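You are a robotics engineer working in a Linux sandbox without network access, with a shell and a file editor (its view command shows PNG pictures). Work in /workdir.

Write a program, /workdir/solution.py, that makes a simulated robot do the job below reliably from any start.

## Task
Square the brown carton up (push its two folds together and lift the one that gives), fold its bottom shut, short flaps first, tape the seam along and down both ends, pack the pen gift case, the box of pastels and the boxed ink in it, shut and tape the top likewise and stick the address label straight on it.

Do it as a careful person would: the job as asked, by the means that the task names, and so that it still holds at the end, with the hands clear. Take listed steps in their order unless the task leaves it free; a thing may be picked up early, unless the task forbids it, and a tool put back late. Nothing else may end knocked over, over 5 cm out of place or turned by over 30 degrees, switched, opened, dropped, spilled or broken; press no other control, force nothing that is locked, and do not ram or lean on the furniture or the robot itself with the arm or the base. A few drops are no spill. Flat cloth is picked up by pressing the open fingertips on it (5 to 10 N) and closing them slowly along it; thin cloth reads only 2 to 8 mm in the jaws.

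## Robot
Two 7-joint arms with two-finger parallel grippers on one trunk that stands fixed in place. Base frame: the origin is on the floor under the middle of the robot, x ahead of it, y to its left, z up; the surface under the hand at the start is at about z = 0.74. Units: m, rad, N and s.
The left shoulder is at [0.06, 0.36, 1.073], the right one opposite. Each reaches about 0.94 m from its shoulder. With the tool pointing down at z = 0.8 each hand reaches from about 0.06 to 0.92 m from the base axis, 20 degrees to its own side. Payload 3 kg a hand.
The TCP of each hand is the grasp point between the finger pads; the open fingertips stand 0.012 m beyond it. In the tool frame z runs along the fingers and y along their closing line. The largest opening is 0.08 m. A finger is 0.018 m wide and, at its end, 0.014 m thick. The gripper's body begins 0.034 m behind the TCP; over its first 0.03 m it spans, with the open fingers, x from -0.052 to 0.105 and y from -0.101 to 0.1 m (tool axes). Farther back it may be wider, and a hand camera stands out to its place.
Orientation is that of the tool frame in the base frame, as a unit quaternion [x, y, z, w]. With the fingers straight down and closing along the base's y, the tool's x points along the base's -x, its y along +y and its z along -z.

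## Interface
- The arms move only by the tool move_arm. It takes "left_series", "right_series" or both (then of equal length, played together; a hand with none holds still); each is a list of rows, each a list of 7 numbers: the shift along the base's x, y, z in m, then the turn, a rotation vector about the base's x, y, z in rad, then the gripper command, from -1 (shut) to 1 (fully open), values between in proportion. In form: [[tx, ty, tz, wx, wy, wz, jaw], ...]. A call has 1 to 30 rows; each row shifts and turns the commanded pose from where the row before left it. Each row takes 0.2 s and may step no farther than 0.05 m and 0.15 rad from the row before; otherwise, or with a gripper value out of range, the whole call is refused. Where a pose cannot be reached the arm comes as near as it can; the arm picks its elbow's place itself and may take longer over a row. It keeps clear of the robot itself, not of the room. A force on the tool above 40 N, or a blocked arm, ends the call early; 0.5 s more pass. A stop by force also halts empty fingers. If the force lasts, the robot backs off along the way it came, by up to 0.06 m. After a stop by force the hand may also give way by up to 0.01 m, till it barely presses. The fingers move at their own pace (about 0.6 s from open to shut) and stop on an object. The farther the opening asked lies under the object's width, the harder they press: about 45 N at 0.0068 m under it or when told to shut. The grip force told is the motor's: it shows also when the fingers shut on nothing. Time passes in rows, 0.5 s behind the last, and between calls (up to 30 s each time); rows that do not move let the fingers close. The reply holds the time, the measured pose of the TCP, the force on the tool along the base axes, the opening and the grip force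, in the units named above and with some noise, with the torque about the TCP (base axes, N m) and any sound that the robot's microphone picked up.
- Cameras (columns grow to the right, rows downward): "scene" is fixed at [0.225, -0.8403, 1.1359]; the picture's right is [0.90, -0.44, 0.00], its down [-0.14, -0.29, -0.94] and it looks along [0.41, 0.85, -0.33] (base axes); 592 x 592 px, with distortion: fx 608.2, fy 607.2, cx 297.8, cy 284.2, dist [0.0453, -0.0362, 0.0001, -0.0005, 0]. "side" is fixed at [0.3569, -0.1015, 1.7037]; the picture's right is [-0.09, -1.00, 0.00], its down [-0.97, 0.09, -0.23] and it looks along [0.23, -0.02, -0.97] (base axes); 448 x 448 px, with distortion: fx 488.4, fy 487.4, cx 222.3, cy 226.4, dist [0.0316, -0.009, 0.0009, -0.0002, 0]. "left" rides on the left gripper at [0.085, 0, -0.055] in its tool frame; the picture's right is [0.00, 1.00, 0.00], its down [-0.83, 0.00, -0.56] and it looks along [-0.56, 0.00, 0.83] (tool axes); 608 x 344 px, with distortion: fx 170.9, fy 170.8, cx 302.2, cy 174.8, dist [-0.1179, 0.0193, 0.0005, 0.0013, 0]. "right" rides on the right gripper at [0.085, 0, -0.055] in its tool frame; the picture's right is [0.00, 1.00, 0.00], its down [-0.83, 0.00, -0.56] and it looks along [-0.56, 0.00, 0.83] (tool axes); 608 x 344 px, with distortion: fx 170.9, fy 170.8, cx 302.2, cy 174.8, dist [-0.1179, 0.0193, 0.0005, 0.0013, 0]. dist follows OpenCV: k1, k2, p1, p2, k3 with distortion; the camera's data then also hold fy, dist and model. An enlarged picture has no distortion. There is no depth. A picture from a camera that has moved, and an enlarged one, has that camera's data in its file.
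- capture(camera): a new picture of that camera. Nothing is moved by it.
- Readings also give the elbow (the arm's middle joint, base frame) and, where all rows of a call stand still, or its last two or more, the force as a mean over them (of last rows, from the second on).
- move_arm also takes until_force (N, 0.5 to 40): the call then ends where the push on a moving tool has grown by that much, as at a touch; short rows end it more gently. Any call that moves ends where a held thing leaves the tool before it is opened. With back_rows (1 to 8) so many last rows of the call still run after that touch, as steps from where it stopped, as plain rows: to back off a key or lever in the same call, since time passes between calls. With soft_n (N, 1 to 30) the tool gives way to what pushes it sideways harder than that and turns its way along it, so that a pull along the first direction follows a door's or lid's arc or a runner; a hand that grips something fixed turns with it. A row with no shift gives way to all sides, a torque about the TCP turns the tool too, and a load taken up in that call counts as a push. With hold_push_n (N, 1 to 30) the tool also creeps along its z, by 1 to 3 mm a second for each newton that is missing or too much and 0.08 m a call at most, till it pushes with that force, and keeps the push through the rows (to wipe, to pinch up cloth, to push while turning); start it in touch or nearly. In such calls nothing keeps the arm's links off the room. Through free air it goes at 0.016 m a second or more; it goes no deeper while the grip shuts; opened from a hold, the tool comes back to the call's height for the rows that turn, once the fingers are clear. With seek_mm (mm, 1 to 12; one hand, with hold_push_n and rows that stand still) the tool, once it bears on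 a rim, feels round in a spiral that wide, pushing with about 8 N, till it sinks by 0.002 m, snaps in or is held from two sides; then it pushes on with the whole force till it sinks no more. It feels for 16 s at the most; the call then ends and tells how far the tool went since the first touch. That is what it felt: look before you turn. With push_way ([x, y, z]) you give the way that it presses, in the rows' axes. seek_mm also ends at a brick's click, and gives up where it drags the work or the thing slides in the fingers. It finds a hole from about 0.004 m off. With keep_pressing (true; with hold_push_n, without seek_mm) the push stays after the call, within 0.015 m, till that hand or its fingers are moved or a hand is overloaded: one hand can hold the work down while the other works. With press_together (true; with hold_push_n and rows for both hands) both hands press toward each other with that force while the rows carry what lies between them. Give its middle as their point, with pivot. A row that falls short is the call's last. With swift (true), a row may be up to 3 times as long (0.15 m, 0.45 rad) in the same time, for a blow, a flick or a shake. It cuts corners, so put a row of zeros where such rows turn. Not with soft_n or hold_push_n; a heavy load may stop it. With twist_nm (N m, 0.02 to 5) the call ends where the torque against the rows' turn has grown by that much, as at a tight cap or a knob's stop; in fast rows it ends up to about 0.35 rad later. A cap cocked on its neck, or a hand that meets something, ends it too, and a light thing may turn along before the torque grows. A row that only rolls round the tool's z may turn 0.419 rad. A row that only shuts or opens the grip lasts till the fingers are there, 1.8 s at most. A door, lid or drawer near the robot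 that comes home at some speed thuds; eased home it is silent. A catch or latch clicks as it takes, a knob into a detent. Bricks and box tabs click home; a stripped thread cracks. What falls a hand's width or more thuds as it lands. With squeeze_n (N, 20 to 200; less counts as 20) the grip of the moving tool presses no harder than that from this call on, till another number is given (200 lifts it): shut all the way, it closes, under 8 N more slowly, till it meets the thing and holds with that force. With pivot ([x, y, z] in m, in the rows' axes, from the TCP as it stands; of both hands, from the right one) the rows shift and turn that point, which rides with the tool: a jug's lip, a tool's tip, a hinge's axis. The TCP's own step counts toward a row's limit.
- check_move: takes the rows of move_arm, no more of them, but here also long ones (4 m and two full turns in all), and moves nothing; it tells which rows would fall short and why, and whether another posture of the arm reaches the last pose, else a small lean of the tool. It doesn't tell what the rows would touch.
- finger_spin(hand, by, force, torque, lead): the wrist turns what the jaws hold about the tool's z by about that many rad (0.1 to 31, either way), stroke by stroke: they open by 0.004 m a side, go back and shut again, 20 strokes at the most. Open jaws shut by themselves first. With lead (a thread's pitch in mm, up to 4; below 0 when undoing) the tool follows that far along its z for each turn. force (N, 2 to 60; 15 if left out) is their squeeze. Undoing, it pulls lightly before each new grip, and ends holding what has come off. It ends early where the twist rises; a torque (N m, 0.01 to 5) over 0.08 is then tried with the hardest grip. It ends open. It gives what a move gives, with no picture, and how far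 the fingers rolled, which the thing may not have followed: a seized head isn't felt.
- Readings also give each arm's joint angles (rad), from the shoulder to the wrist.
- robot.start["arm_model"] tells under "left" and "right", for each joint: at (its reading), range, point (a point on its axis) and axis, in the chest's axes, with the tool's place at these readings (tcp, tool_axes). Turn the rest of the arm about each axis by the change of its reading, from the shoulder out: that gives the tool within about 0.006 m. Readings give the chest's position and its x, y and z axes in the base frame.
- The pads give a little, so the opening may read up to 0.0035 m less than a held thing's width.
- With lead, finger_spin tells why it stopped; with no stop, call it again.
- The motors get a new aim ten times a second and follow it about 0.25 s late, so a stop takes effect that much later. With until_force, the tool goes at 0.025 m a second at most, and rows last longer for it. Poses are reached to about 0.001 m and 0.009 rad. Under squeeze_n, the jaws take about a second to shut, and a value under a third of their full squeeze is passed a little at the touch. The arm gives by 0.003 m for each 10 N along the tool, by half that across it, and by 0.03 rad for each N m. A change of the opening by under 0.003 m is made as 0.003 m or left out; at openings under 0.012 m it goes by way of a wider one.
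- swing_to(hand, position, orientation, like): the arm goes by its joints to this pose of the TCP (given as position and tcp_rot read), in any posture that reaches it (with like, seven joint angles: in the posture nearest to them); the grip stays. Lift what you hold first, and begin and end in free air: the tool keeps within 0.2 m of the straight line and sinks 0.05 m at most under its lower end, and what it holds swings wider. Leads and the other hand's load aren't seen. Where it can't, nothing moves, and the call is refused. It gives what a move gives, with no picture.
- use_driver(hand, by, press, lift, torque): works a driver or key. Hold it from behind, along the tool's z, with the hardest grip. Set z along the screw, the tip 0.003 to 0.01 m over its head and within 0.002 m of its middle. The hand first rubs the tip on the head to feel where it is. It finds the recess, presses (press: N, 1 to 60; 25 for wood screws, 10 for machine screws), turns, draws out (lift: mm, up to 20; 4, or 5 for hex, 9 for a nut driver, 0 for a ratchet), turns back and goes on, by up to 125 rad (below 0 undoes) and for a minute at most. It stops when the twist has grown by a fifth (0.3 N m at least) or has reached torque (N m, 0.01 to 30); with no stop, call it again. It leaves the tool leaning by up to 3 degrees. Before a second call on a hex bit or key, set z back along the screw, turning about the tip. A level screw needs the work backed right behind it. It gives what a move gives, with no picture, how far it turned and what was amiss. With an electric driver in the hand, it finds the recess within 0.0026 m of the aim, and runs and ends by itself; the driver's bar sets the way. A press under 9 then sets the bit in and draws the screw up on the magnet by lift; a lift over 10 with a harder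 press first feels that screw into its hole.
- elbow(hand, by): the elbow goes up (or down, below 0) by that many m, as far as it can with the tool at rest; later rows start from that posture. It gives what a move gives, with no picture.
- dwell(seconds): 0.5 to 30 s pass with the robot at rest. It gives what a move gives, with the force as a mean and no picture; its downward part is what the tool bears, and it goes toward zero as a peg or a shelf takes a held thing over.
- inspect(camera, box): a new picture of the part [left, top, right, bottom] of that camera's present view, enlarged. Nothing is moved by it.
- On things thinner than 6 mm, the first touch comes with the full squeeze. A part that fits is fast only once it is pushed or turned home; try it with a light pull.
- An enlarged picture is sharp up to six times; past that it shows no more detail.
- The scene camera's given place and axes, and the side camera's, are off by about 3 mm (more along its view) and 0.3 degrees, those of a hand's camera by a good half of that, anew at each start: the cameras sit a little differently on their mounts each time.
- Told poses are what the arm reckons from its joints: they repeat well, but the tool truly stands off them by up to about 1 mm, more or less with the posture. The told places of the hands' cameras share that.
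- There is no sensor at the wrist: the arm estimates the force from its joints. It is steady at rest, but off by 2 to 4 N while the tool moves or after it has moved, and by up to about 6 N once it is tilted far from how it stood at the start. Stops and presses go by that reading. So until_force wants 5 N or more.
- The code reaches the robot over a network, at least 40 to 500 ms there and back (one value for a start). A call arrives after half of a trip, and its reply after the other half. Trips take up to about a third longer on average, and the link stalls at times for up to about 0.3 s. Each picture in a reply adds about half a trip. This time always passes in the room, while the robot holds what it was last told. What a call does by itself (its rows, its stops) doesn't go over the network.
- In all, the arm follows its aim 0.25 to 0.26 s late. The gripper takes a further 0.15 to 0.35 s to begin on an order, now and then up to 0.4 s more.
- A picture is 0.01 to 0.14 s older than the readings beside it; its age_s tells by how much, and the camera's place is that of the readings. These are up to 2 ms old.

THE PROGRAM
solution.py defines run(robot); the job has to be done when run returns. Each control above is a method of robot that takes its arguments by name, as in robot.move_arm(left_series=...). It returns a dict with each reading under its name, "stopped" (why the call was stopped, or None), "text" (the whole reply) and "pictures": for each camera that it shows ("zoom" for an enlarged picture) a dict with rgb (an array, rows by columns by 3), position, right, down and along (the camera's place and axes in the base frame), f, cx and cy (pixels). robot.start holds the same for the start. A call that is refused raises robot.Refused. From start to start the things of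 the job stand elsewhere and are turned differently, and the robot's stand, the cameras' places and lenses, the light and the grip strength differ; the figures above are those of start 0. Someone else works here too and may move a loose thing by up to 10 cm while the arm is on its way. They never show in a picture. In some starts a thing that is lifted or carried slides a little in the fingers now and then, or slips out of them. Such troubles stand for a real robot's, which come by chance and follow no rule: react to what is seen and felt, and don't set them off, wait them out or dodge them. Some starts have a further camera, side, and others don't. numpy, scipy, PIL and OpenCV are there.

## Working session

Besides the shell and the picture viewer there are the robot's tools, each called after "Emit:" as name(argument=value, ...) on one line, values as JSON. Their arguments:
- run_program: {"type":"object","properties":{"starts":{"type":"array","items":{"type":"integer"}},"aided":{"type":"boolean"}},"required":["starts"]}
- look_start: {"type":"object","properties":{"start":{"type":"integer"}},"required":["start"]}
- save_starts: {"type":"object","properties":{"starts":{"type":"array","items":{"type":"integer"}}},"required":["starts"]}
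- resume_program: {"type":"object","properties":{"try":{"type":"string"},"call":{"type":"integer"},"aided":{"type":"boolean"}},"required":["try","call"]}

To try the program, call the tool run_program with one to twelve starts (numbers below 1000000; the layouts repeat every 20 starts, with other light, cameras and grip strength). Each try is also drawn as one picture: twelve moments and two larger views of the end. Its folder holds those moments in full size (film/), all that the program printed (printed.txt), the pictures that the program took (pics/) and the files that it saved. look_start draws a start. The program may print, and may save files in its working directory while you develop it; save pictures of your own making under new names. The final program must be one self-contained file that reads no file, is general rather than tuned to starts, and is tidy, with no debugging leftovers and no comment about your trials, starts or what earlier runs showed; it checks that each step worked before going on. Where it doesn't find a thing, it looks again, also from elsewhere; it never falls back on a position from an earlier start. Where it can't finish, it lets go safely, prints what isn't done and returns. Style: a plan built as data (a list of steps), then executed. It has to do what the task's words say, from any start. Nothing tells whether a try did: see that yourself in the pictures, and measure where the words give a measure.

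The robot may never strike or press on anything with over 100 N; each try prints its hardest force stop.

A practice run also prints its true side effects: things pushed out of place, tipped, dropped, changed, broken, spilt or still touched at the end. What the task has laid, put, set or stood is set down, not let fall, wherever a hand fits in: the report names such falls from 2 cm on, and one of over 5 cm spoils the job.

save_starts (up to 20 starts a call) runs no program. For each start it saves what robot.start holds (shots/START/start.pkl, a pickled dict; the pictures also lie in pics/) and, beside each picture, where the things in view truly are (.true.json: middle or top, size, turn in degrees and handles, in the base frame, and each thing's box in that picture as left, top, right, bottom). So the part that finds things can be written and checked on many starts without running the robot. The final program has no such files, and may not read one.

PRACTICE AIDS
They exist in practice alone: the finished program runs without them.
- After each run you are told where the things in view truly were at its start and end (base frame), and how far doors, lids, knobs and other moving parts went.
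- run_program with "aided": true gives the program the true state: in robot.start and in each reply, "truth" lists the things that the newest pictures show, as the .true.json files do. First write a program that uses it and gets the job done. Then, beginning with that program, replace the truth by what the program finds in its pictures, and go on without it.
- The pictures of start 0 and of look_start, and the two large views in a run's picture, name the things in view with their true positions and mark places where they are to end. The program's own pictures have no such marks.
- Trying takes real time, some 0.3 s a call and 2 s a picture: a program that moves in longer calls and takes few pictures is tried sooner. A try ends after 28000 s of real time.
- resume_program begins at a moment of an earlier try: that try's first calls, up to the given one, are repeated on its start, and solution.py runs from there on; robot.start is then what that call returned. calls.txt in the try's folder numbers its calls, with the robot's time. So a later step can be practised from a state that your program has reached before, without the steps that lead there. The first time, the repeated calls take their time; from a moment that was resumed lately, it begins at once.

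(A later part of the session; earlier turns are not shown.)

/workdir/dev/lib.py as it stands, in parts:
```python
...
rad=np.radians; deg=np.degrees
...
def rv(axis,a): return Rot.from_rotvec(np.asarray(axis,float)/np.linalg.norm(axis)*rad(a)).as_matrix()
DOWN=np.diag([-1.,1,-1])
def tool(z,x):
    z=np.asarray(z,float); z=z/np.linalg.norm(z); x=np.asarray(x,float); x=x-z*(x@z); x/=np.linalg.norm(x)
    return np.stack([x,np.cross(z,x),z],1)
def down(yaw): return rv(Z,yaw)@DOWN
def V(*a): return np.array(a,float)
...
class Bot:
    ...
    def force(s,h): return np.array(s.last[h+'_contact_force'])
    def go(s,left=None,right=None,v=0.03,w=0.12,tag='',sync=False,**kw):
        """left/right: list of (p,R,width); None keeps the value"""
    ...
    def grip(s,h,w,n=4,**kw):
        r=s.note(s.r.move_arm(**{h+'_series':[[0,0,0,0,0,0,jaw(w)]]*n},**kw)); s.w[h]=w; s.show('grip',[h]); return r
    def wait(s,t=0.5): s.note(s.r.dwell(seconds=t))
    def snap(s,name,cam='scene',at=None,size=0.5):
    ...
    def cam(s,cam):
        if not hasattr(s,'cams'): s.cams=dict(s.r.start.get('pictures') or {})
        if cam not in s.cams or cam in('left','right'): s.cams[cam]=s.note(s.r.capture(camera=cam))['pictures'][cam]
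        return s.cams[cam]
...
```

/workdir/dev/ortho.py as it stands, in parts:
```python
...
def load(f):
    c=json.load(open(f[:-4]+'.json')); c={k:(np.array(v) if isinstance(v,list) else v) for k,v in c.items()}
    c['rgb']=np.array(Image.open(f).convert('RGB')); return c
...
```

View /workdir/tmp/v.png

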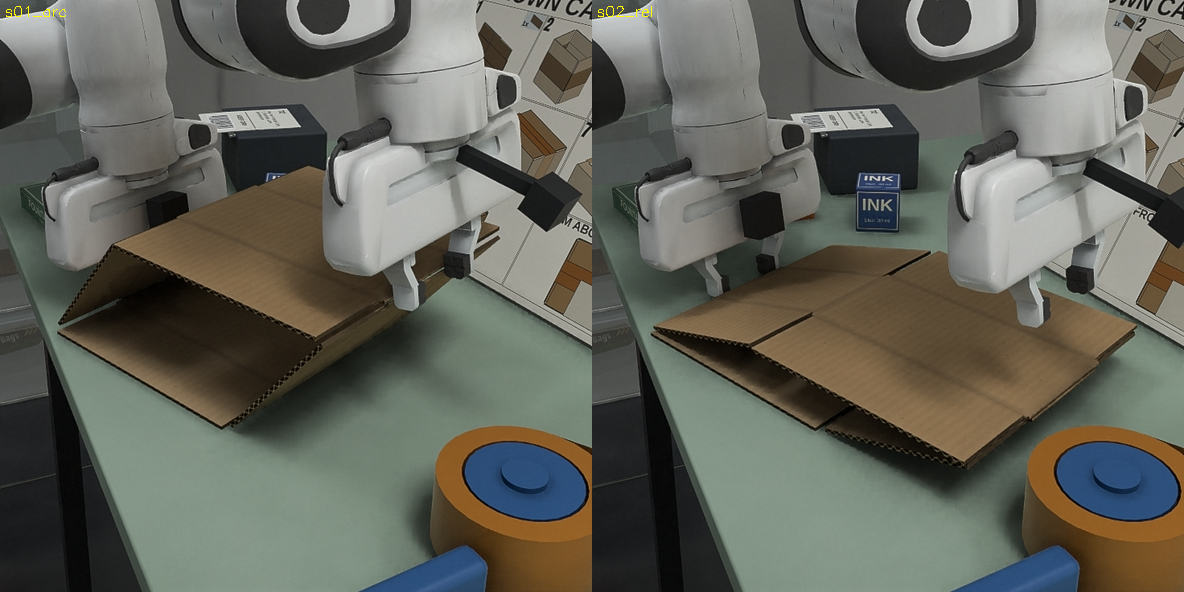

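```bash
cd /workdir/dev; cat > arm.py <<'E'
import numpy as np, pickle
from scipy.spatial.transform import Rotation as Rot
def rod(a,t):
    K=np.array([[0,-a[2],a[1]],[a[2],0,-a[0]],[-a[1],a[0],0]]); return np.eye(3)+np.sin(t)*K+(1-np.cos(t))*K@K
class Arm:
    def __init__(s,m,chest):
        s.q0=np.array(m['at']); s.lim=np.array(m['range']); s.pt=np.array(m['point'])+chest; s.ax=np.array(m['axis']); s.ax/=np.linalg.norm(s.ax,axis=1)[:,None]
        s.tcp=np.array(m['tcp'])+chest; s.R0=Rot.from_matrix(np.array(m['tool_axes']).T).as_matrix()
    def fk(s,q):
        R=np.eye(3); t=np.zeros(3); P=[];A=[]
        for i in range(7):
            P.append(R@s.pt[i]+t); A.append(R@s.ax[i]); Ri=rod(s.ax[i],q[i]-s.q0[i])
            t=R@(s.pt[i]-Ri@s.pt[i])+t; R=R@Ri
        return R@s.tcp+t,R@s.R0,np.array(P),np.array(A)
    def ik(s,p,R,q,n=60,rest=None):
        q=np.array(q,float); mid=s.lim.mean(1); half=(s.lim[:,1]-s.lim[:,0])/2
        for it in range(n):
            x,Rx,P,A=s.fk(q); e=np.r_[p-x,0.3*Rot.from_matrix(R@Rx.T).as_rotvec()]
            J=np.vstack([np.cross(A,x-P).T,0.3*A.T]); Jp=J.T@np.linalg.inv(J@J.T+1e-4*np.eye(6))
            u=(q-mid)/half; g=-0.6*u**7/half
            g[2]-=0.03*q[2]
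            dq=Jp@e+(np.eye(7)-Jp@J)@g*(it<n-6); dq*=min(1,0.3/np.abs(dq).max())
            q=np.clip(q+dq,s.lim[:,0],s.lim[:,1])
            if np.abs(dq).max()<2e-3 and np.linalg.norm(e)<1e-3: break
        x,Rx,P,A=s.fk(q); err=np.linalg.norm(np.r_[p-x,0.3*Rot.from_matrix(R@Rx.T).as_rotvec()])
        return q,err,np.minimum(q-s.lim[:,0],s.lim[:,1]-q).min()
    def track(s,q,poses):
        out=[]
        for p,R in poses:
            x,Rx,_,_=s.fk(q); a=Rot.from_matrix(R@Rx.T).as_rotvec(); n=int(max(np.linalg.norm(p-x)/0.06,np.linalg.norm(a)/0.25))+1
            worst=9
            for k in range(1,n+1):
                q,e,m=s.ik(x+(p-x)*k/n,Rot.from_rotvec(a*k/n).as_matrix()@Rx,q,25 if k<n else 60); worst=min(worst,m)
            out.append((q,e,worst))
        return out
def arms(start=0):
    d=pickle.load(open(f'/workdir/shots/{start}/start.pkl','rb'))
    return {h:Arm(d['arm_model'][h],np.array(d['chest position'])) for h in('left','right')}
E
python3 - <<'E'
import pickle
from lib import *; from arm import *
print([ (s,pickle.load(open(f'/workdir/shots/{s}/start.pkl','rb'))['chest position'][2], pickle.load(open(f'/workdir/shots/{s}/start.pkl','rb'))['arm_model']['right']['point'][0][1]) for s in range(20)])
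A=arms()['right']
def G(gx,gy): gx=np.array(gx,float); gy=np.array(gy,float); return np.stack([gx,gy,np.cross(gx,gy)],1)
for tilt,cam in((45,1),(30,1),(0,1),(0,-1),(15,-1)):
    t=rad(tilt); Rt=tool([np.sin(t),0,-np.cos(t)],[cam,0,cam*t+1e-9]); pt=V(0.055,0,0); roller=V(0.234,-0.037,0)
    print('tilt',tilt,cam)
    for hp,yaw in(((0.45,-0.64),4),((0.41,-0.45),18),((0.61,-0.56),-3)):
        Rg=rv(Z,yaw); P=[(V(.45,-.45,1.0),down(90 if cam>0 else 0)),(V(*hp,0.769)+Rg@pt,Rg@Rt)]
        for r,lean in(((0.6,-0.2,0.80),0),((0.6,-0.2,0.92),0),((0.37,-0.2,0.92),30),((0.37,-0.2,0.79),60)):
            Rg=rv(Y,-lean)@G(-Z,X); P.append((V(*r)+Rg@(pt-roller),Rg@Rt))
        o=A.track(A.q0,P); print('  ',[(round(e,3),round(m,2)) for q,e,m in o],o[1][0].round(1),o[-1][0].round(1))
E
```

```text
[(0, 1.0732, -0.36), (1, 1.0731, -0.36), (2, 1.073, -0.36), (3, 1.0728, -0.36), (4, 1.073, -0.36), (5, 1.0733, -0.36), (6, 1.0732, -0.36), (7, 1.0729, -0.36), (8, 1.073, -0.36), (9, 1.073, -0.36), (10, 1.0731, -0.36), (11, 1.0732, -0.36), (12, 1.0729, -0.36), (13, 1.073, -0.36), (14, 1.073, -0.36), (15, 1.073, -0.36), (16, 1.073, -0.36), (17, 1.0729, -0.36), (18, 1.0728, -0.36), (19, 1.0732, -0.36)]
tilt 45 1
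   [(np.float64(0.0), np.float64(0.37)), (np.float64(0.004), np.float64(0.0)), (np.float64(0.0), np.float64(0.1)), (np.float64(0.0), np.float64(1.02)), (np.float64(0.069), np.float64(0.0)), (np.float64(0.315), np.float64(0.0))] [-1.3  0.8  0.4  2.4 -0.8 -0.6 -3.4] [ 2.9 -1.4  1.6  3.   0.9  2.4  1.1]
   [(np.float64(0.0), np.float64(0.37)), (np.float64(0.131), np.float64(0.0)), (np.float64(0.0), np.float64(0.15)), (np.float64(0.0), np.float64(1.01)), (np.float64(0.069), np.float64(0.0)), (np.float64(0.314), np.float64(0.0))] [-0.9  0.8  0.3  2.8 -0.6 -0.6 -3.6] [ 2.9 -1.4  1.6  3.   0.9  2.4  1.1]
   [(np.float64(0.0), np.float64(0.37)), (np.float64(0.007), np.float64(0.0)), (np.float64(0.0), np.float64(0.18)), (np.float64(0.0), np.float64(1.02)), (np.float64(0.069), np.float64(0.0)), (np.float64(0.315), np.float64(0.0))] [-0.6  0.9  0.1  2.1 -0.4 -0.6 -3.1] [ 2.9 -1.4  1.6  3.   0.9  2.4  1.1]
tilt 30 1
   [(np.float64(0.0), np.float64(0.37)), (np.float64(0.0), np.float64(0.25)), (np.float64(0.0), np.float64(0.64)), (np.float64(0.0), np.float64(1.02)), (np.float64(0.063), np.float64(0.0)), (np.float64(0.341), np.float64(0.0))] [-1.1  0.7  0.2  2.3 -1.2 -0.3 -2.9] [ 2.9 -1.3  1.7  3.   1.   2.3  1.2]
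   [(np.float64(0.0), np.float64(0.37)), (np.float64(0.027), np.float64(0.0)), (np.float64(0.0), np.float64(0.32)), (np.float64(0.0), np.float64(1.01)), (np.float64(0.063), np.float64(0.0)), (np.float64(0.341), np.float64(0.0))] [-0.5  0.6  0.   2.8 -0.6 -0.6 -3.4] [ 2.9 -1.3  1.7  3.   1.   2.3  1.2]
   [(np.float64(0.0), np.float64(0.37)), (np.float64(0.0), np.float64(0.39)), (np.float64(0.0), np.float64(0.71)), (np.float64(0.0), np.float64(1.02)), (np.float64(0.063), np.float64(0.0)), (np.float64(0.341), np.float64(0.0))] [-0.6  0.8  0.1  2.  -1.1 -0.2 -2.5] [ 2.9 -1.3  1.7  3.   1.   2.3  1.2]
tilt 0 1
   [(np.float64(0.0), np.float64(0.37)), (np.float64(0.0), np.float64(0.4)), (np.float64(0.0), np.float64(0.56)), (np.float64(0.0), np.float64(1.04)), (np.float64(0.0), np.float64(0.01)), (np.float64(0.149), np.float64(0.0))] [-1.4  0.7  0.7  2.2 -0.9  0.6 -3.1] [-0.3  0.   0.   3.   1.3  1.6 -3.6]
   [(np.float64(0.0), np.float64(0.37)), (np.float64(0.0), np.float64(0.32)), (np.float64(0.0), np.float64(0.54)), (np.float64(0.0), np.float64(1.04)), (np.float64(0.0), np.float64(0.01)), (np.float64(0.149), np.float64(0.0))] [-0.9  0.4  0.6  2.6 -0.9  0.3 -3. ] [-0.3  0.   0.   3.   1.3  1.6 -3.6]
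   [(np.float64(0.0), np.float64(0.37)), (np.float64(0.0), np.float64(0.46)), (np.float64(0.0), np.float64(0.66)), (np.float64(0.0), np.float64(1.04)), (np.float64(0.0), np.float64(0.01)), (np.float64(0.149), np.float64(0.0))] [-0.8  0.8  0.5  1.8 -0.6  0.7 -3. ] [-0.3  0.   0.   3.   1.3  1.6 -3.6]
tilt 0 -1
   [(np.float64(0.0), np.float64(0.37)), (np.float64(0.0), np.float64(0.41)), (np.float64(0.0), np.float64(0.84)), (np.float64(0.0), np.float64(1.04)), (np.float64(0.0), np.float64(0.01)), (np.float64(0.031), np.float64(0.0))] [-0.4  0.5 -0.1  2.3  0.2  0.4 -0.7] [-0.3  0.1  0.1  3.   1.3  1.6 -1. ]
   [(np.float64(0.0), np.float64(0.37)), (np.float64(0.0), np.float64(0.32)), (np.float64(0.0), np.float64(0.51)), (np.float64(0.0), np.float64(1.04)), (np.float64(0.0), np.float64(0.01)), (np.float64(0.031), np.float64(0.0))] [-0.1  0.3 -0.1  2.7  0.1  0.1 -0.6] [-0.3  0.1  0.1  3.   1.3  1.6 -1. ]
   [(np.float64(0.0), np.float64(0.37)), (np.float64(0.0), np.float64(0.48)), (np.float64(0.0), np.float64(1.02)), (np.float64(0.0), np.float64(1.04)), (np.float64(0.0), np.float64(0.01)), (np.float64(0.031), np.float64(0.0))] [-0.2  0.7 -0.1  1.8  0.1  0.6 -0.3] [-0.3  0.1  0.1  3.   1.3  1.6 -1. ]
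tilt 15 -1
   [(np.float64(0.0), np.float64(0.37)), (np.float64(0.0), np.float64(0.38)), (np.float64(0.0), np.float64(0.71)), (np.float64(0.0), np.float64(1.03)), (np.float64(0.036), np.float64(0.0)), (np.float64(0.212), np.float64(0.0))] [-0.6  0.5  0.1  2.3  0.9  0.1 -1.4] [ 1.4 -1.1  2.9  3.   2.9 -0.4  2.1]
   [(np.float64(0.0), np.float64(0.37)), (np.float64(0.0), np.float64(0.25)), (np.float64(0.0), np.float64(0.44)), (np.float64(0.0), np.float64(1.03)), (np.float64(0.036), np.float64(0.0)), (np.float64(0.212), np.float64(0.0))] [-0.1  0.4  0.1  2.5  1.8  0.  -2.1] [ 1.4 -1.1  2.9  3.   2.9 -0.4  2.1]
   [(np.float64(0.0), np.float64(0.37)), (np.float64(0.0), np.float64(0.45)), (np.float64(0.0), np.float64(1.02)), (np.float64(0.0), np.float64(1.03)), (np.float64(0.036), np.float64(0.0)), (np.float64(0.212), np.float64(0.0))] [-0.3  0.7  0.   2.   0.3  0.2 -0.6] [ 1.4 -1.1  2.9  3.   2.9 -0.4  2.1]
```

```bash
cd /workdir; cat >> dev/lib.py <<'E'
def Gf(gx,gy): gx=np.array(gx,float); gy=np.array(gy,float); return np.stack([gx,gy,np.cross(gx,gy)],1)
ROLLER=V(0.234,-0.037,0)
def gun_true(b):
    g=b.truth['blue tape gun']; return V(*g['handles'][0]), g
E
cat > solution.py <<'E'
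import sys; sys.path.insert(0,'/workdir/dev')
from lib import *
def run(robot):
    b=Bot(robot)
    b.go(right=(V(.45,-.6,.98),DOWN,0.06),left=(V(.45,-.1,1.0),DOWN,0.04))
    b.snap('gun','right')
    h,g=gun_true(b); Rg=rv(Z,g['yaw']); pt=V(0.055,0,0); Rt=DOWN
    b.go(right=[(h+Rg@pt+0.06*Z,Rg@Rt),(h+Rg@pt,)],v=0.02,tag='at')
    b.grip('right',0); b.wait(); f0=b.force('right'); b.p(b.last['right_torque'])
    b.go(right=(h+Rg@pt+0.1*Z,),v=0.015,tag='lift'); b.wait(1); b.p(b.last['right_mean force'],b.last['right_torque'],b.truth['blue tape gun'])
    def gun(r,lean):
        Rg=rv(Y,-lean)@Gf(-Z,X); return (V(*r)+Rg@(pt-ROLLER),Rg@Rt)
    b.go(right=[(V(.52,-.62,1.02),),gun((0.64,-0.37,0.82),0)],tag='up'); b.wait(1); b.p(b.last['right_mean force'],b.last['right_torque'],b.truth['blue tape gun'])
    b.go(left=[(V(.5,-.24,.85),tool(V(0,-.5,-1),-Y)),(V(.5,-.27,.775),)],v=0.02)
    b.go(left=(V(.5,-.27,.75),),v=0.003,until_force=12,tag='hold')
    b.snap('before',at=V(0.6,-0.37,0.85),size=0.35)
    b.go(right=gun((0.64,-0.37,0.772),0),v=0.02,tag='near')
    b.go(right=gun((0.64,-0.37,0.745),0),v=0.003,until_force=8,tag='touch')
    b.snap('touch',at=V(0.6,-0.37,0.78),size=0.2)
    b.go(right=(b.cmd['right'][0]-0.002*Z,),tag='press')
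    for i in range(4):
        b.go(right=(b.cmd['right'][0]-0.02*X,),v=0.005,tag='pull'); b.p(b.last['right_torque'],b.truth['blue tape gun']['centre'])
    b.snap('pulled',at=V(0.6,-0.37,0.78),size=0.2)
    b.snap('pulled','left')
    b.p(b.last['text'][-300:],b.truth.keys())
E
```

```text
(no output)
```

Emit:
run_program(starts=[13], aided=true)

```text
start 13: the program ran to its end; ended at 36 s after 22 calls; force stops 0; side effects: parcel left is still touched; parcel gun is still touched; picture: runs/013_start13/film.png
truly, at the start (base frame, m): brown carton middle [0.525, -0.314, 0.742], turned -65.0 degrees; pen gift case middle [0.425, -0.044, 0.753], turned -80.0 degrees; brown carton inside top [0.487, -0.331, 0.813], turned -65.0 degrees; box of pastels middle [0.574, -0.042, 0.752], turned 88.0 degrees; boxed ink middle [0.659, -0.128, 0.766], turned -26.0 degrees; address label middle [0.673, 0.021, 0.815], turned -101.0 degrees; label feeder middle [0.698, 0.016, 0.777], turned -101.0 degrees; brown carton left bottom flap middle [0.438, -0.315, 0.748], turned to 0.0 degrees (shut 90.0, open 0.0); brown carton front bottom flap middle [0.449, -0.349, 0.742], turned to 0.0 degrees (shut 90.0, open 0.0); brown carton left wall middle [0.511, -0.282, 0.748], turned to 2.0 degrees (shut 90.0, open 0.0); brown carton back bottom flap middle [0.507, -0.476, 0.751], turned to 0.0 degrees (shut 90.0, open 0.0); brown carton left top flap middle [0.583, -0.249, 0.748], turned to 0.0 degrees (shut 90.0, open 0.0); brown carton back wall middle [0.583, -0.441, 0.751], turned to 178.0 degrees (shut 90.0, open 0.0); brown carton front top flap middle [0.602, -0.279, 0.742], turned to 0.0 degrees (shut 90.0, open 0.0); brown carton right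 bottom flap middle [0.525, -0.506, 0.744], turned to -0.0 degrees (shut 90.0, open 0.0); brown carton right wall middle [0.598, -0.473, 0.744], turned to 2.0 degrees (shut 90.0, open 0.0)
truly, at the end (base frame, m): pen gift case middle [0.425, -0.044, 0.753], turned -80.0 degrees; brown carton inside top [0.487, -0.331, 0.813], turned -66.0 degrees; box of pastels middle [0.574, -0.042, 0.752], turned 88.0 degrees; boxed ink middle [0.659, -0.128, 0.766], turned -26.0 degrees; address label middle [0.673, 0.021, 0.815], turned -101.0 degrees; brown carton left wall middle [0.511, -0.281, 0.748], turned to 2.0 degrees (shut 90.0, open 0.0); blue tape gun middle [0.614, -0.369, 0.906], turned -179.0 degrees; brown carton left bottom flap middle [0.438, -0.314, 0.748], turned to 0.0 degrees (shut 90.0, open 0.0); brown carton left top flap middle [0.584, -0.248, 0.748], turned to 0.0 degrees (shut 90.0, open 0.0); brown carton front bottom flap middle [0.449, -0.348, 0.742], turned to 0.0 degrees (shut 90.0, open 0.0); brown carton front top flap middle [0.602, -0.278, 0.742], turned to 0.0 degrees (shut 90.0, open 0.0); brown carton back wall middle [0.584, -0.44, 0.751], turned to 178.0 degrees (shut 90.0, open 0.0); brown carton back top flap middle [0.66, -0.406, 0.75], turned to 0.5 degrees (shut 90.0, open 0.0); brown carton back bottom flap middle [0.507, -0.475, 0.751], turned to 0.0 degrees (shut 90.0, open 0.0); brown carton right top flap middle [0.671, -0.439, 0.744], turned to -0.1 degrees (shut 90.0, open 0.0); brown carton right wall middle [0.598, -0.473, 0.744], turned to 2.0 degrees (shut 90.0, open 0.0)
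truly, parts that move: brown carton left bottom flap turns from 90 (shut) to 0 (open) degrees: 0 at the start, 0 to 0 on the way, 0 at the end; brown carton front bottom flap turns from 90 (shut) to 0 (open) degrees: 0 at the start, 0 to 0 on the way, 0 at the end; brown carton left wall turns from 90 (shut) to 0 (open) degrees: 2 at the start, 2 to 2 on the way, 2 at the end; brown carton back bottom flap turns from 90 (shut) to 0 (open) degrees: 0 at the start, 0 to 0 on the way, 0 at the end; brown carton left top flap turns from 90 (shut) to 0 (open) degrees: 0 at the start, 0 to 0 on the way, 0 at the end; brown carton back wall turns from 90 (shut) to 0 (open) degrees: 178 at the start, 178 to 178 on the way, 178 at the end; brown carton front top flap turns from 90 (shut) to 0 (open) degrees: 0 at the start, 0 to 0 on the way, 0 at the end; brown carton right bottom flap turns from 90 (shut) to 0 (open) degrees: -0 at the start, -0 to -0 on the way, -0 at the end
```

```bash
cd /workdir; dev/see 3 1
```

```text
/workdir/runs/013_start13
[3]  | L [ 0.45  -0.099  1.   ] e[ 0.1  0.7 -0.1] 0.1d F[-1.9  0.4  0.8] o40.1/0 | R [ 0.45 -0.6   0.98] e[-0.5 -0.1  0.2] 0.1d F[ 0.4 -0.3  0. ] o60.0/0
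[6] at | R [ 0.519 -0.678  0.768] e[ 0.3  0.1 -0.7] 0.3d F[ 0.9 -1.5  1.7] o60.0/0
[8] grip | R [ 0.519 -0.678  0.768] e[ 0.2  0.4 -0.8] 0.3d F[-0.1 -1.7  1.5] o22.1/30
[-0.2, -0.38, -0.13]
[11] lift | R [ 0.518 -0.678  0.869] e[-0.1  0.3  0.1] 0.3d F[ 1.3 -0.4 -3.9] o22.1/30
[1.07, -0.59, -3.52] [-0.11, 0.21, -0.03] {'name': 'blue tape gun', 'centre': [0.553, -0.655, 0.869], 'size': [0.307, 0.125, 0.058], 'yaw': 7.0, 'tilt': 0, 'foot_top_z': [0.84, 0.899], 'handles': [[0.463, -0.684, 0.869]]}
[18] up | R [ 0.677 -0.369  0.999] e[ 0.3  0.8 -0.2] 0.3d F[-1.8 -0.5 -4.6] o22.1/30
[-1.72, -0.13, -4.45] [-0.08, -0.22, -0.31] {'name': 'blue tape gun', 'centre': [0.694, -0.369, 0.962], 'size': [0.307, 0.125, 0.058], 'yaw': 150.0, 'tilt': 90, 'foot_top_z': [0.808, 1.116], 'handles': [[0.677, -0.369, 1.055]]}
[24]  | L [ 0.5   -0.27   0.775] e[ 0.5  0.3 -0.3] 0.3d F[-1.2  0.8  0.5] o40.1/0
[26] hold | L [ 0.501 -0.271  0.764] e[0. 0. 0.] 0.0d F[-1.9  1.2  2.9] o39.8/0 STOP row 8 (left hand): F changed by as much as was a
[28] near | R [ 0.677 -0.37   0.951] e[0.3 0.2 0.2] 0.0d F[-0.8 -0.5 -2.7] o22.1/30
[29] touch | R [ 0.677 -0.37   0.942] e[0. 0. 0.] 0.0d F[-1.  -0.3 -1.9] o22.1/29 STOP row 6 (right hand): F changed by as much as was 
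[30] press | R [ 0.678 -0.369  0.942] e[0.4 0.3 2. ] 0.1d F[-0.3  0.   3.8] o22.1/30
[32] pull | R [ 0.658 -0.369  0.942] e[0.8 0.3 2. ] 0.2d F[-0.1  0.7  5.1] o22.1/30
[-0.28, -0.23, -0.26] [0.675, -0.369, 0.905]
[33] pull | R [ 0.637 -0.369  0.942] e[0.2 0.7 2. ] 0.2d F[0.1 0.5 5.1] o22.1/30
[-0.06, -0.17, -0.17] [0.654, -0.368, 0.906]
[34] pull | R [ 0.617 -0.37   0.942] e[0.2 0.1 2.1] 0.2d F[-0.2  1.5  5.4] o22.1/30
[-0.01, -0.02, -0.17] [0.634, -0.369, 0.906]
[36] pull | R [ 0.597 -0.369  0.942] e[0.1 0.5 2.1] 0.2d F[-0.3  0.7  5.2] o22.1/30
[0.08, 0.03, -0.15] [0.614, -0.369, 0.906]
p_force: 29.6
right_joint angles: [-0.304, 0.616, -0.126, 1.92, 1.269, 1.857, 0.557]
right_elbow: [0.295, -0.4451, 1.2838]
right joints allow a turn about the tool's z of: [1.396, -4.189]
chest position: [0.0, -0.0, 1.073]
chest axes: [[1.0, 0.0, 0.0001], [0.0, 1.0, -0.0001], [-0.0001, 0.0001, 1.0]] dict_keys(['brown carton', 'pen gift case', 'inside', 'box of pastels', 'boxed ink', 'address label', 'label feeder', 'left bottom flap', 'front bottom flap', 'left wall', 'back bott
```

View /workdir/tmp/v.png

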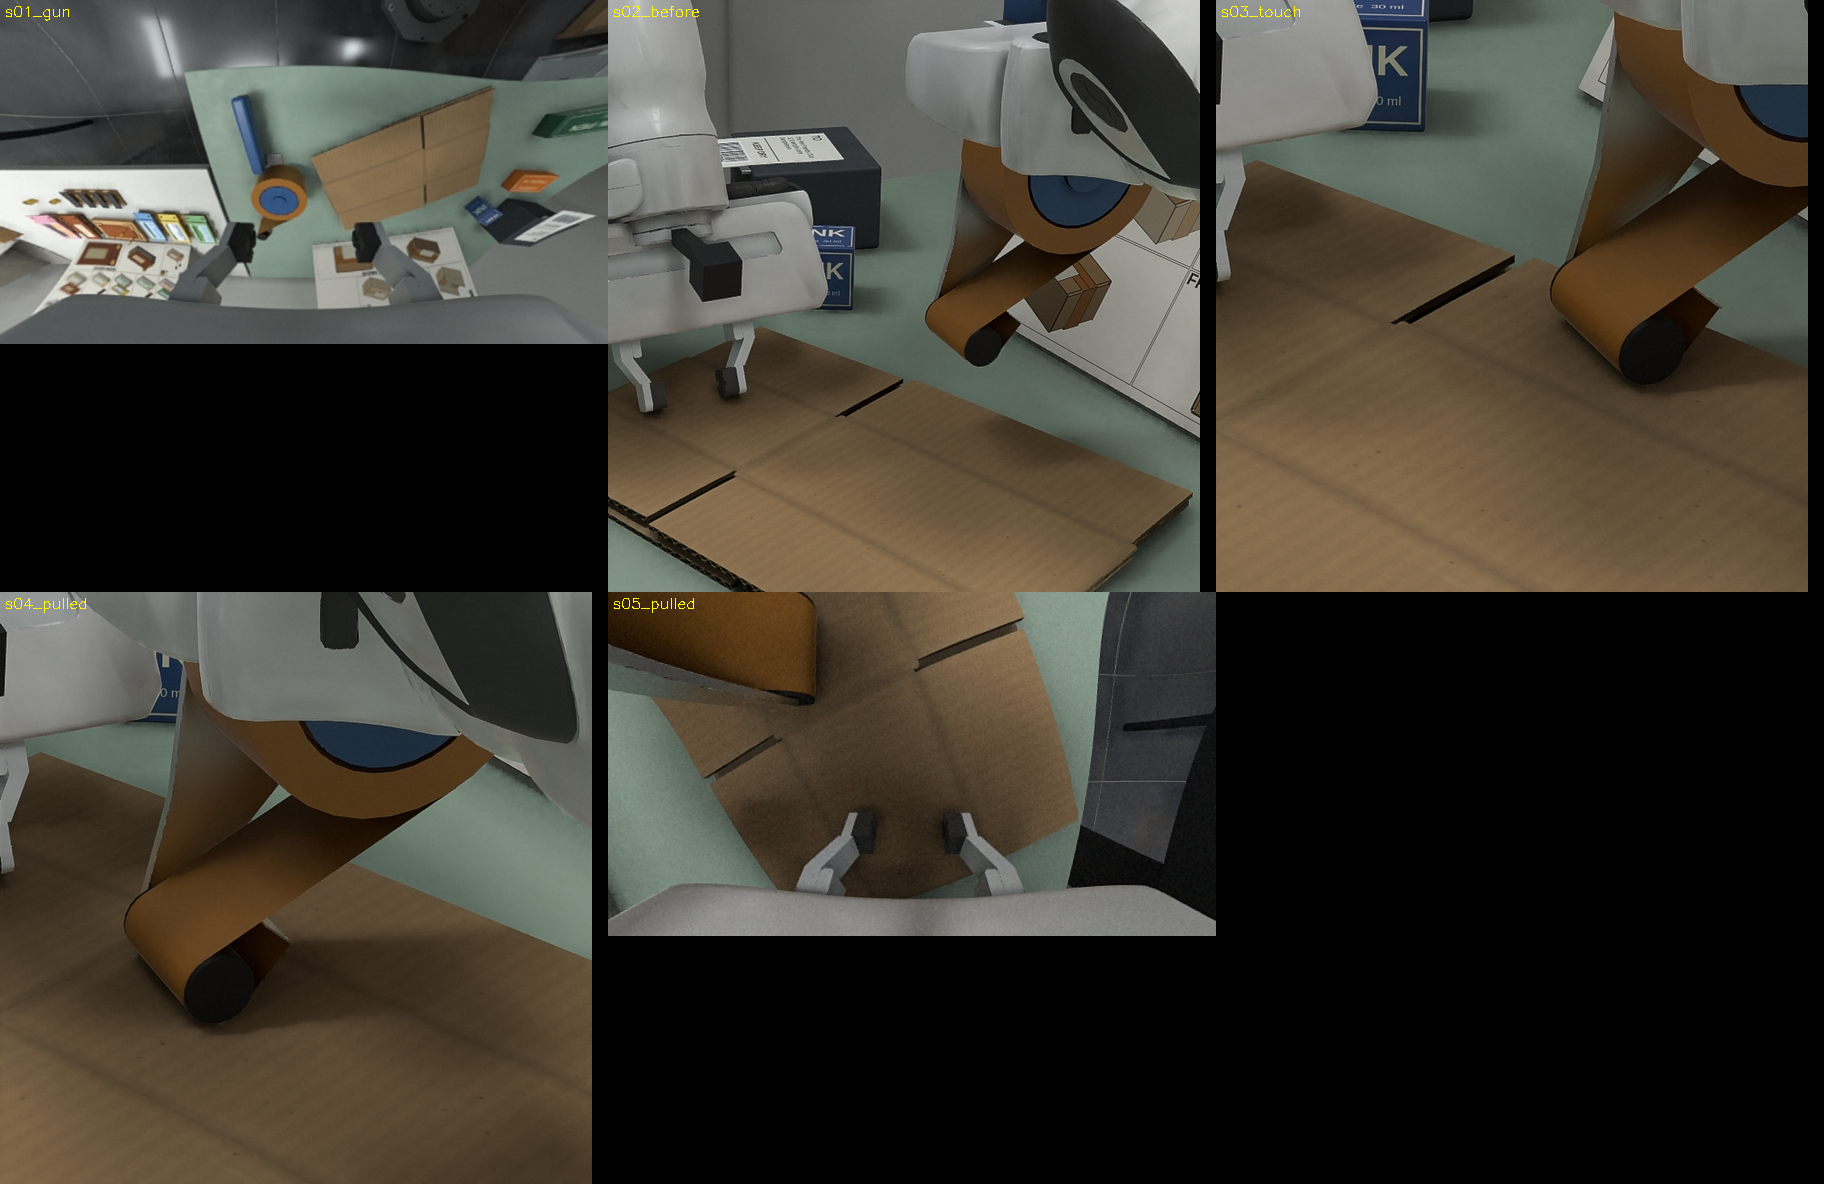

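```bash
cd /workdir; cat runs/013_start13/calls.txt | head -14 | tr '\n' ';'; cat > solution.py <<'E'
import sys; sys.path.insert(0,'/workdir/dev')
from lib import *
def run(robot):
    b=Bot(robot); b.cam('scene')
    pt=V(0.055,0,0); Rt=DOWN
    def gun(r,lean):
        Rg=rv(Y,-lean)@Gf(-Z,X); return (V(*r)+Rg@(pt-ROLLER),Rg@Rt)
    for lean in (-25,-38):
        b.go(right=[gun((0.58,-0.40,0.80),lean/2),gun((0.58,-0.40,0.80),lean)],tag='lean')
        b.go(right=gun((0.58,-0.40,0.772),lean),v=0.02,tag='near')
        b.go(right=gun((0.58,-0.40,0.745),lean),v=0.003,until_force=6,tag='touch')
        b.go(right=(b.cmd['right'][0]-0.003*Z,),tag='press'); b.wait(1)
        b.snap('touch',at=V(0.59,-0.4,0.78),size=0.16)
        for i in range(2):
            b.go(right=(b.cmd['right'][0]-0.02*X,),v=0.005,tag='pull'); b.p(b.last['right_torque'],b.truth['blue tape gun']['centre'])
        b.snap('pulled',at=V(0.57,-0.4,0.78),size=0.16)
        if lean==-25: b.go(right=(b.cmd['right'][0]+0.02*Z,),v=0.005,tag='up')
E
```

```text
1 2.6 s move_arm;2 2.6 s capture;3 5.9 s move_arm;4 7.9 s move_arm;5 8.9 s dwell;6 11.1 s move_arm;7 12.6 s dwell;8 18.2 s move_arm;9 19.7 s dwell;10 24.1 s move_arm;11 26.3 s move_arm;12 26.3 s inspect;13 27.7 s move_arm;14 29.4 s move_arm;
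```

Emit:
resume_program(try="013_start13", call=11, aided=true)

```text
start 13: the program ran to its end; ended at 47 s after 20 calls; force stops 0; side effects: parcel left is still touched; parcel gun is still touched; picture: runs/014_start13/film.png
truly, at the start (base frame, m): brown carton middle [0.525, -0.314, 0.742], turned -65.0 degrees; pen gift case middle [0.425, -0.044, 0.753], turned -80.0 degrees; brown carton inside top [0.487, -0.331, 0.813], turned -65.0 degrees; box of pastels middle [0.574, -0.042, 0.752], turned 88.0 degrees; boxed ink middle [0.659, -0.128, 0.766], turned -26.0 degrees; address label middle [0.673, 0.021, 0.815], turned -101.0 degrees; label feeder middle [0.698, 0.016, 0.777], turned -101.0 degrees; brown carton left bottom flap middle [0.438, -0.315, 0.748], turned to 0.0 degrees (shut 90.0, open 0.0); brown carton front bottom flap middle [0.449, -0.349, 0.742], turned to 0.0 degrees (shut 90.0, open 0.0); brown carton left wall middle [0.511, -0.282, 0.748], turned to 2.0 degrees (shut 90.0, open 0.0); brown carton back bottom flap middle [0.507, -0.476, 0.751], turned to 0.0 degrees (shut 90.0, open 0.0); brown carton left top flap middle [0.583, -0.249, 0.748], turned to 0.0 degrees (shut 90.0, open 0.0); brown carton back wall middle [0.583, -0.441, 0.751], turned to 178.0 degrees (shut 90.0, open 0.0); brown carton front top flap middle [0.602, -0.279, 0.742], turned to 0.0 degrees (shut 90.0, open 0.0); brown carton right bottom flap middle [0.525, -0.506, 0.744], turned to -0.0 degrees (shut 90.0, open 0.0); brown carton right wall middle [0.598, -0.473, 0.744], turned to 2.0 degrees (shut 90.0, open 0.0)
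truly, at the end (base frame, m): brown carton middle [0.526, -0.313, 0.742], turned -66.0 degrees; pen gift case middle [0.425, -0.044, 0.753], turned -80.0 degrees; brown carton inside top [0.488, -0.33, 0.813], turned -66.0 degrees; box of pastels middle [0.574, -0.042, 0.752], turned 88.0 degrees; boxed ink middle [0.659, -0.128, 0.766], turned -26.0 degrees; address label middle [0.673, 0.021, 0.815], turned -101.0 degrees; brown carton left wall middle [0.511, -0.281, 0.748], turned to 2.0 degrees (shut 90.0, open 0.0); blue tape gun middle [0.669, -0.399, 0.841], turned -180.0 degrees; brown carton left bottom flap middle [0.439, -0.314, 0.748], turned to 0.0 degrees (shut 90.0, open 0.0); brown carton left top flap middle [0.584, -0.248, 0.748], turned to 0.0 degrees (shut 90.0, open 0.0); brown carton front bottom flap middle [0.45, -0.348, 0.742], turned to 0.0 degrees (shut 90.0, open 0.0); brown carton front top flap middle [0.602, -0.278, 0.742], turned to 0.0 degrees (shut 90.0, open 0.0); brown carton back top flap middle [0.66, -0.406, 0.751], turned to 0.0 degrees (shut 90.0, open 0.0); brown carton right top flap middle [0.671, -0.439, 0.744], turned to -0.0 degrees (shut 90.0, open 0.0); brown carton back wall middle [0.584, -0.441, 0.751], turned to 178.0 degrees (shut 90.0, open 0.0); brown carton right wall middle [0.598, -0.473, 0.744], turned to 2.0 degrees (shut 90.0, open 0.0)
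truly, parts that move: brown carton left bottom flap turns from 90 (shut) to 0 (open) degrees: 0 at the start, 0 to 0 on the way, 0 at the end; brown carton front bottom flap turns from 90 (shut) to 0 (open) degrees: 0 at the start, 0 to 0 on the way, 0 at the end; brown carton left wall turns from 90 (shut) to 0 (open) degrees: 2 at the start, 2 to 2 on the way, 2 at the end; brown carton back bottom flap turns from 90 (shut) to 0 (open) degrees: 0 at the start, 0 to 0 on the way, 0 at the end; brown carton left top flap turns from 90 (shut) to 0 (open) degrees: 0 at the start, 0 to 0 on the way, 0 at the end; brown carton back wall turns from 90 (shut) to 0 (open) degrees: 178 at the start, 178 to 178 on the way, 178 at the end; brown carton front top flap turns from 90 (shut) to 0 (open) degrees: 0 at the start, 0 to 0 on the way, 0 at the end; brown carton right bottom flap turns from 90 (shut) to 0 (open) degrees: -0 at the start, -0 to -0 on the way, -0 at the end
```

```bash
cd /workdir; dev/see 4 0.8
```

```text
/workdir/runs/014_start13
[28] lean | R [ 0.69  -0.4    0.947] e[0.5 0.  0.2] 0.3d F[-1.1  0.  -3.3] o22.1/30
[29] near | R [ 0.689 -0.4    0.918] e[ 0.  -0.3 -0.1] 0.3d F[-0.6 -0.2 -2.7] o22.1/30
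[30] touch | R [ 0.689 -0.4    0.911] e[0. 0. 0.] 0.0d F[-1.6 -0.3 -1.4] o22.1/30 STOP row 5 (right hand): F changed by as much as was 
[31] press | R [ 0.69 -0.4   0.91] e[0.4 0.2 1.8] 0.5d F[-1.2 -0.3  3.4] o22.1/30
[34] pull | R [ 0.67  -0.4    0.909] e[0.2 0.5 1.2] 0.8d F[-0.8  0.4  3.3] o22.1/30
[-0.06, 0.37, -0.3] [0.668, -0.399, 0.868]
[36] pull | R [ 0.65  -0.4    0.909] e[0.1 0.  1. ] 0.7d F[-0.9 -0.2  2.5] o22.1/30
[0.05, 0.32, -0.2] [0.648, -0.399, 0.868]
[37] up | R [ 0.649 -0.4    0.928] e[-0.5 -0.2  0.2] 0.5d F[-1.6  0.2 -3.5] o22.1/30
[39] lean | R [ 0.719 -0.399  0.918] e[-0.4  0.6  0.2] 0.7d F[-2.  -0.7 -2.9] o22.1/30
[40] near | R [ 0.72  -0.4    0.891] e[0.1 0.1 0.6] 0.6d F[-1.5 -1.2 -3.1] o22.1/30
[42] touch | R [ 0.72  -0.4    0.882] e[0. 0. 0.] 0.0d F[-1.2  0.3 -2. ] o22.1/30 STOP row 5 (right hand): F changed by as much as was 
[42] press | R [ 0.72  -0.4    0.882] e[0.3 0.3 2.4] 0.2d F[-0.3  0.4  4.5] o21.8/30
[45] pull | R [ 0.699 -0.4    0.881] e[-0.7  0.2  1.7] 0.2d F[-0.3  0.4  2.9] o22.1/30
[-0.09, 0.27, -0.21] [0.689, -0.399, 0.842]
[47] pull | R [ 0.679 -0.4    0.88 ] e[-0.4  0.3  1.1] 0.2d F[-0.5 -0.3  3.1] o22.1/30
[-0.1, 0.36, -0.19] [0.669, -0.399, 0.841]
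```

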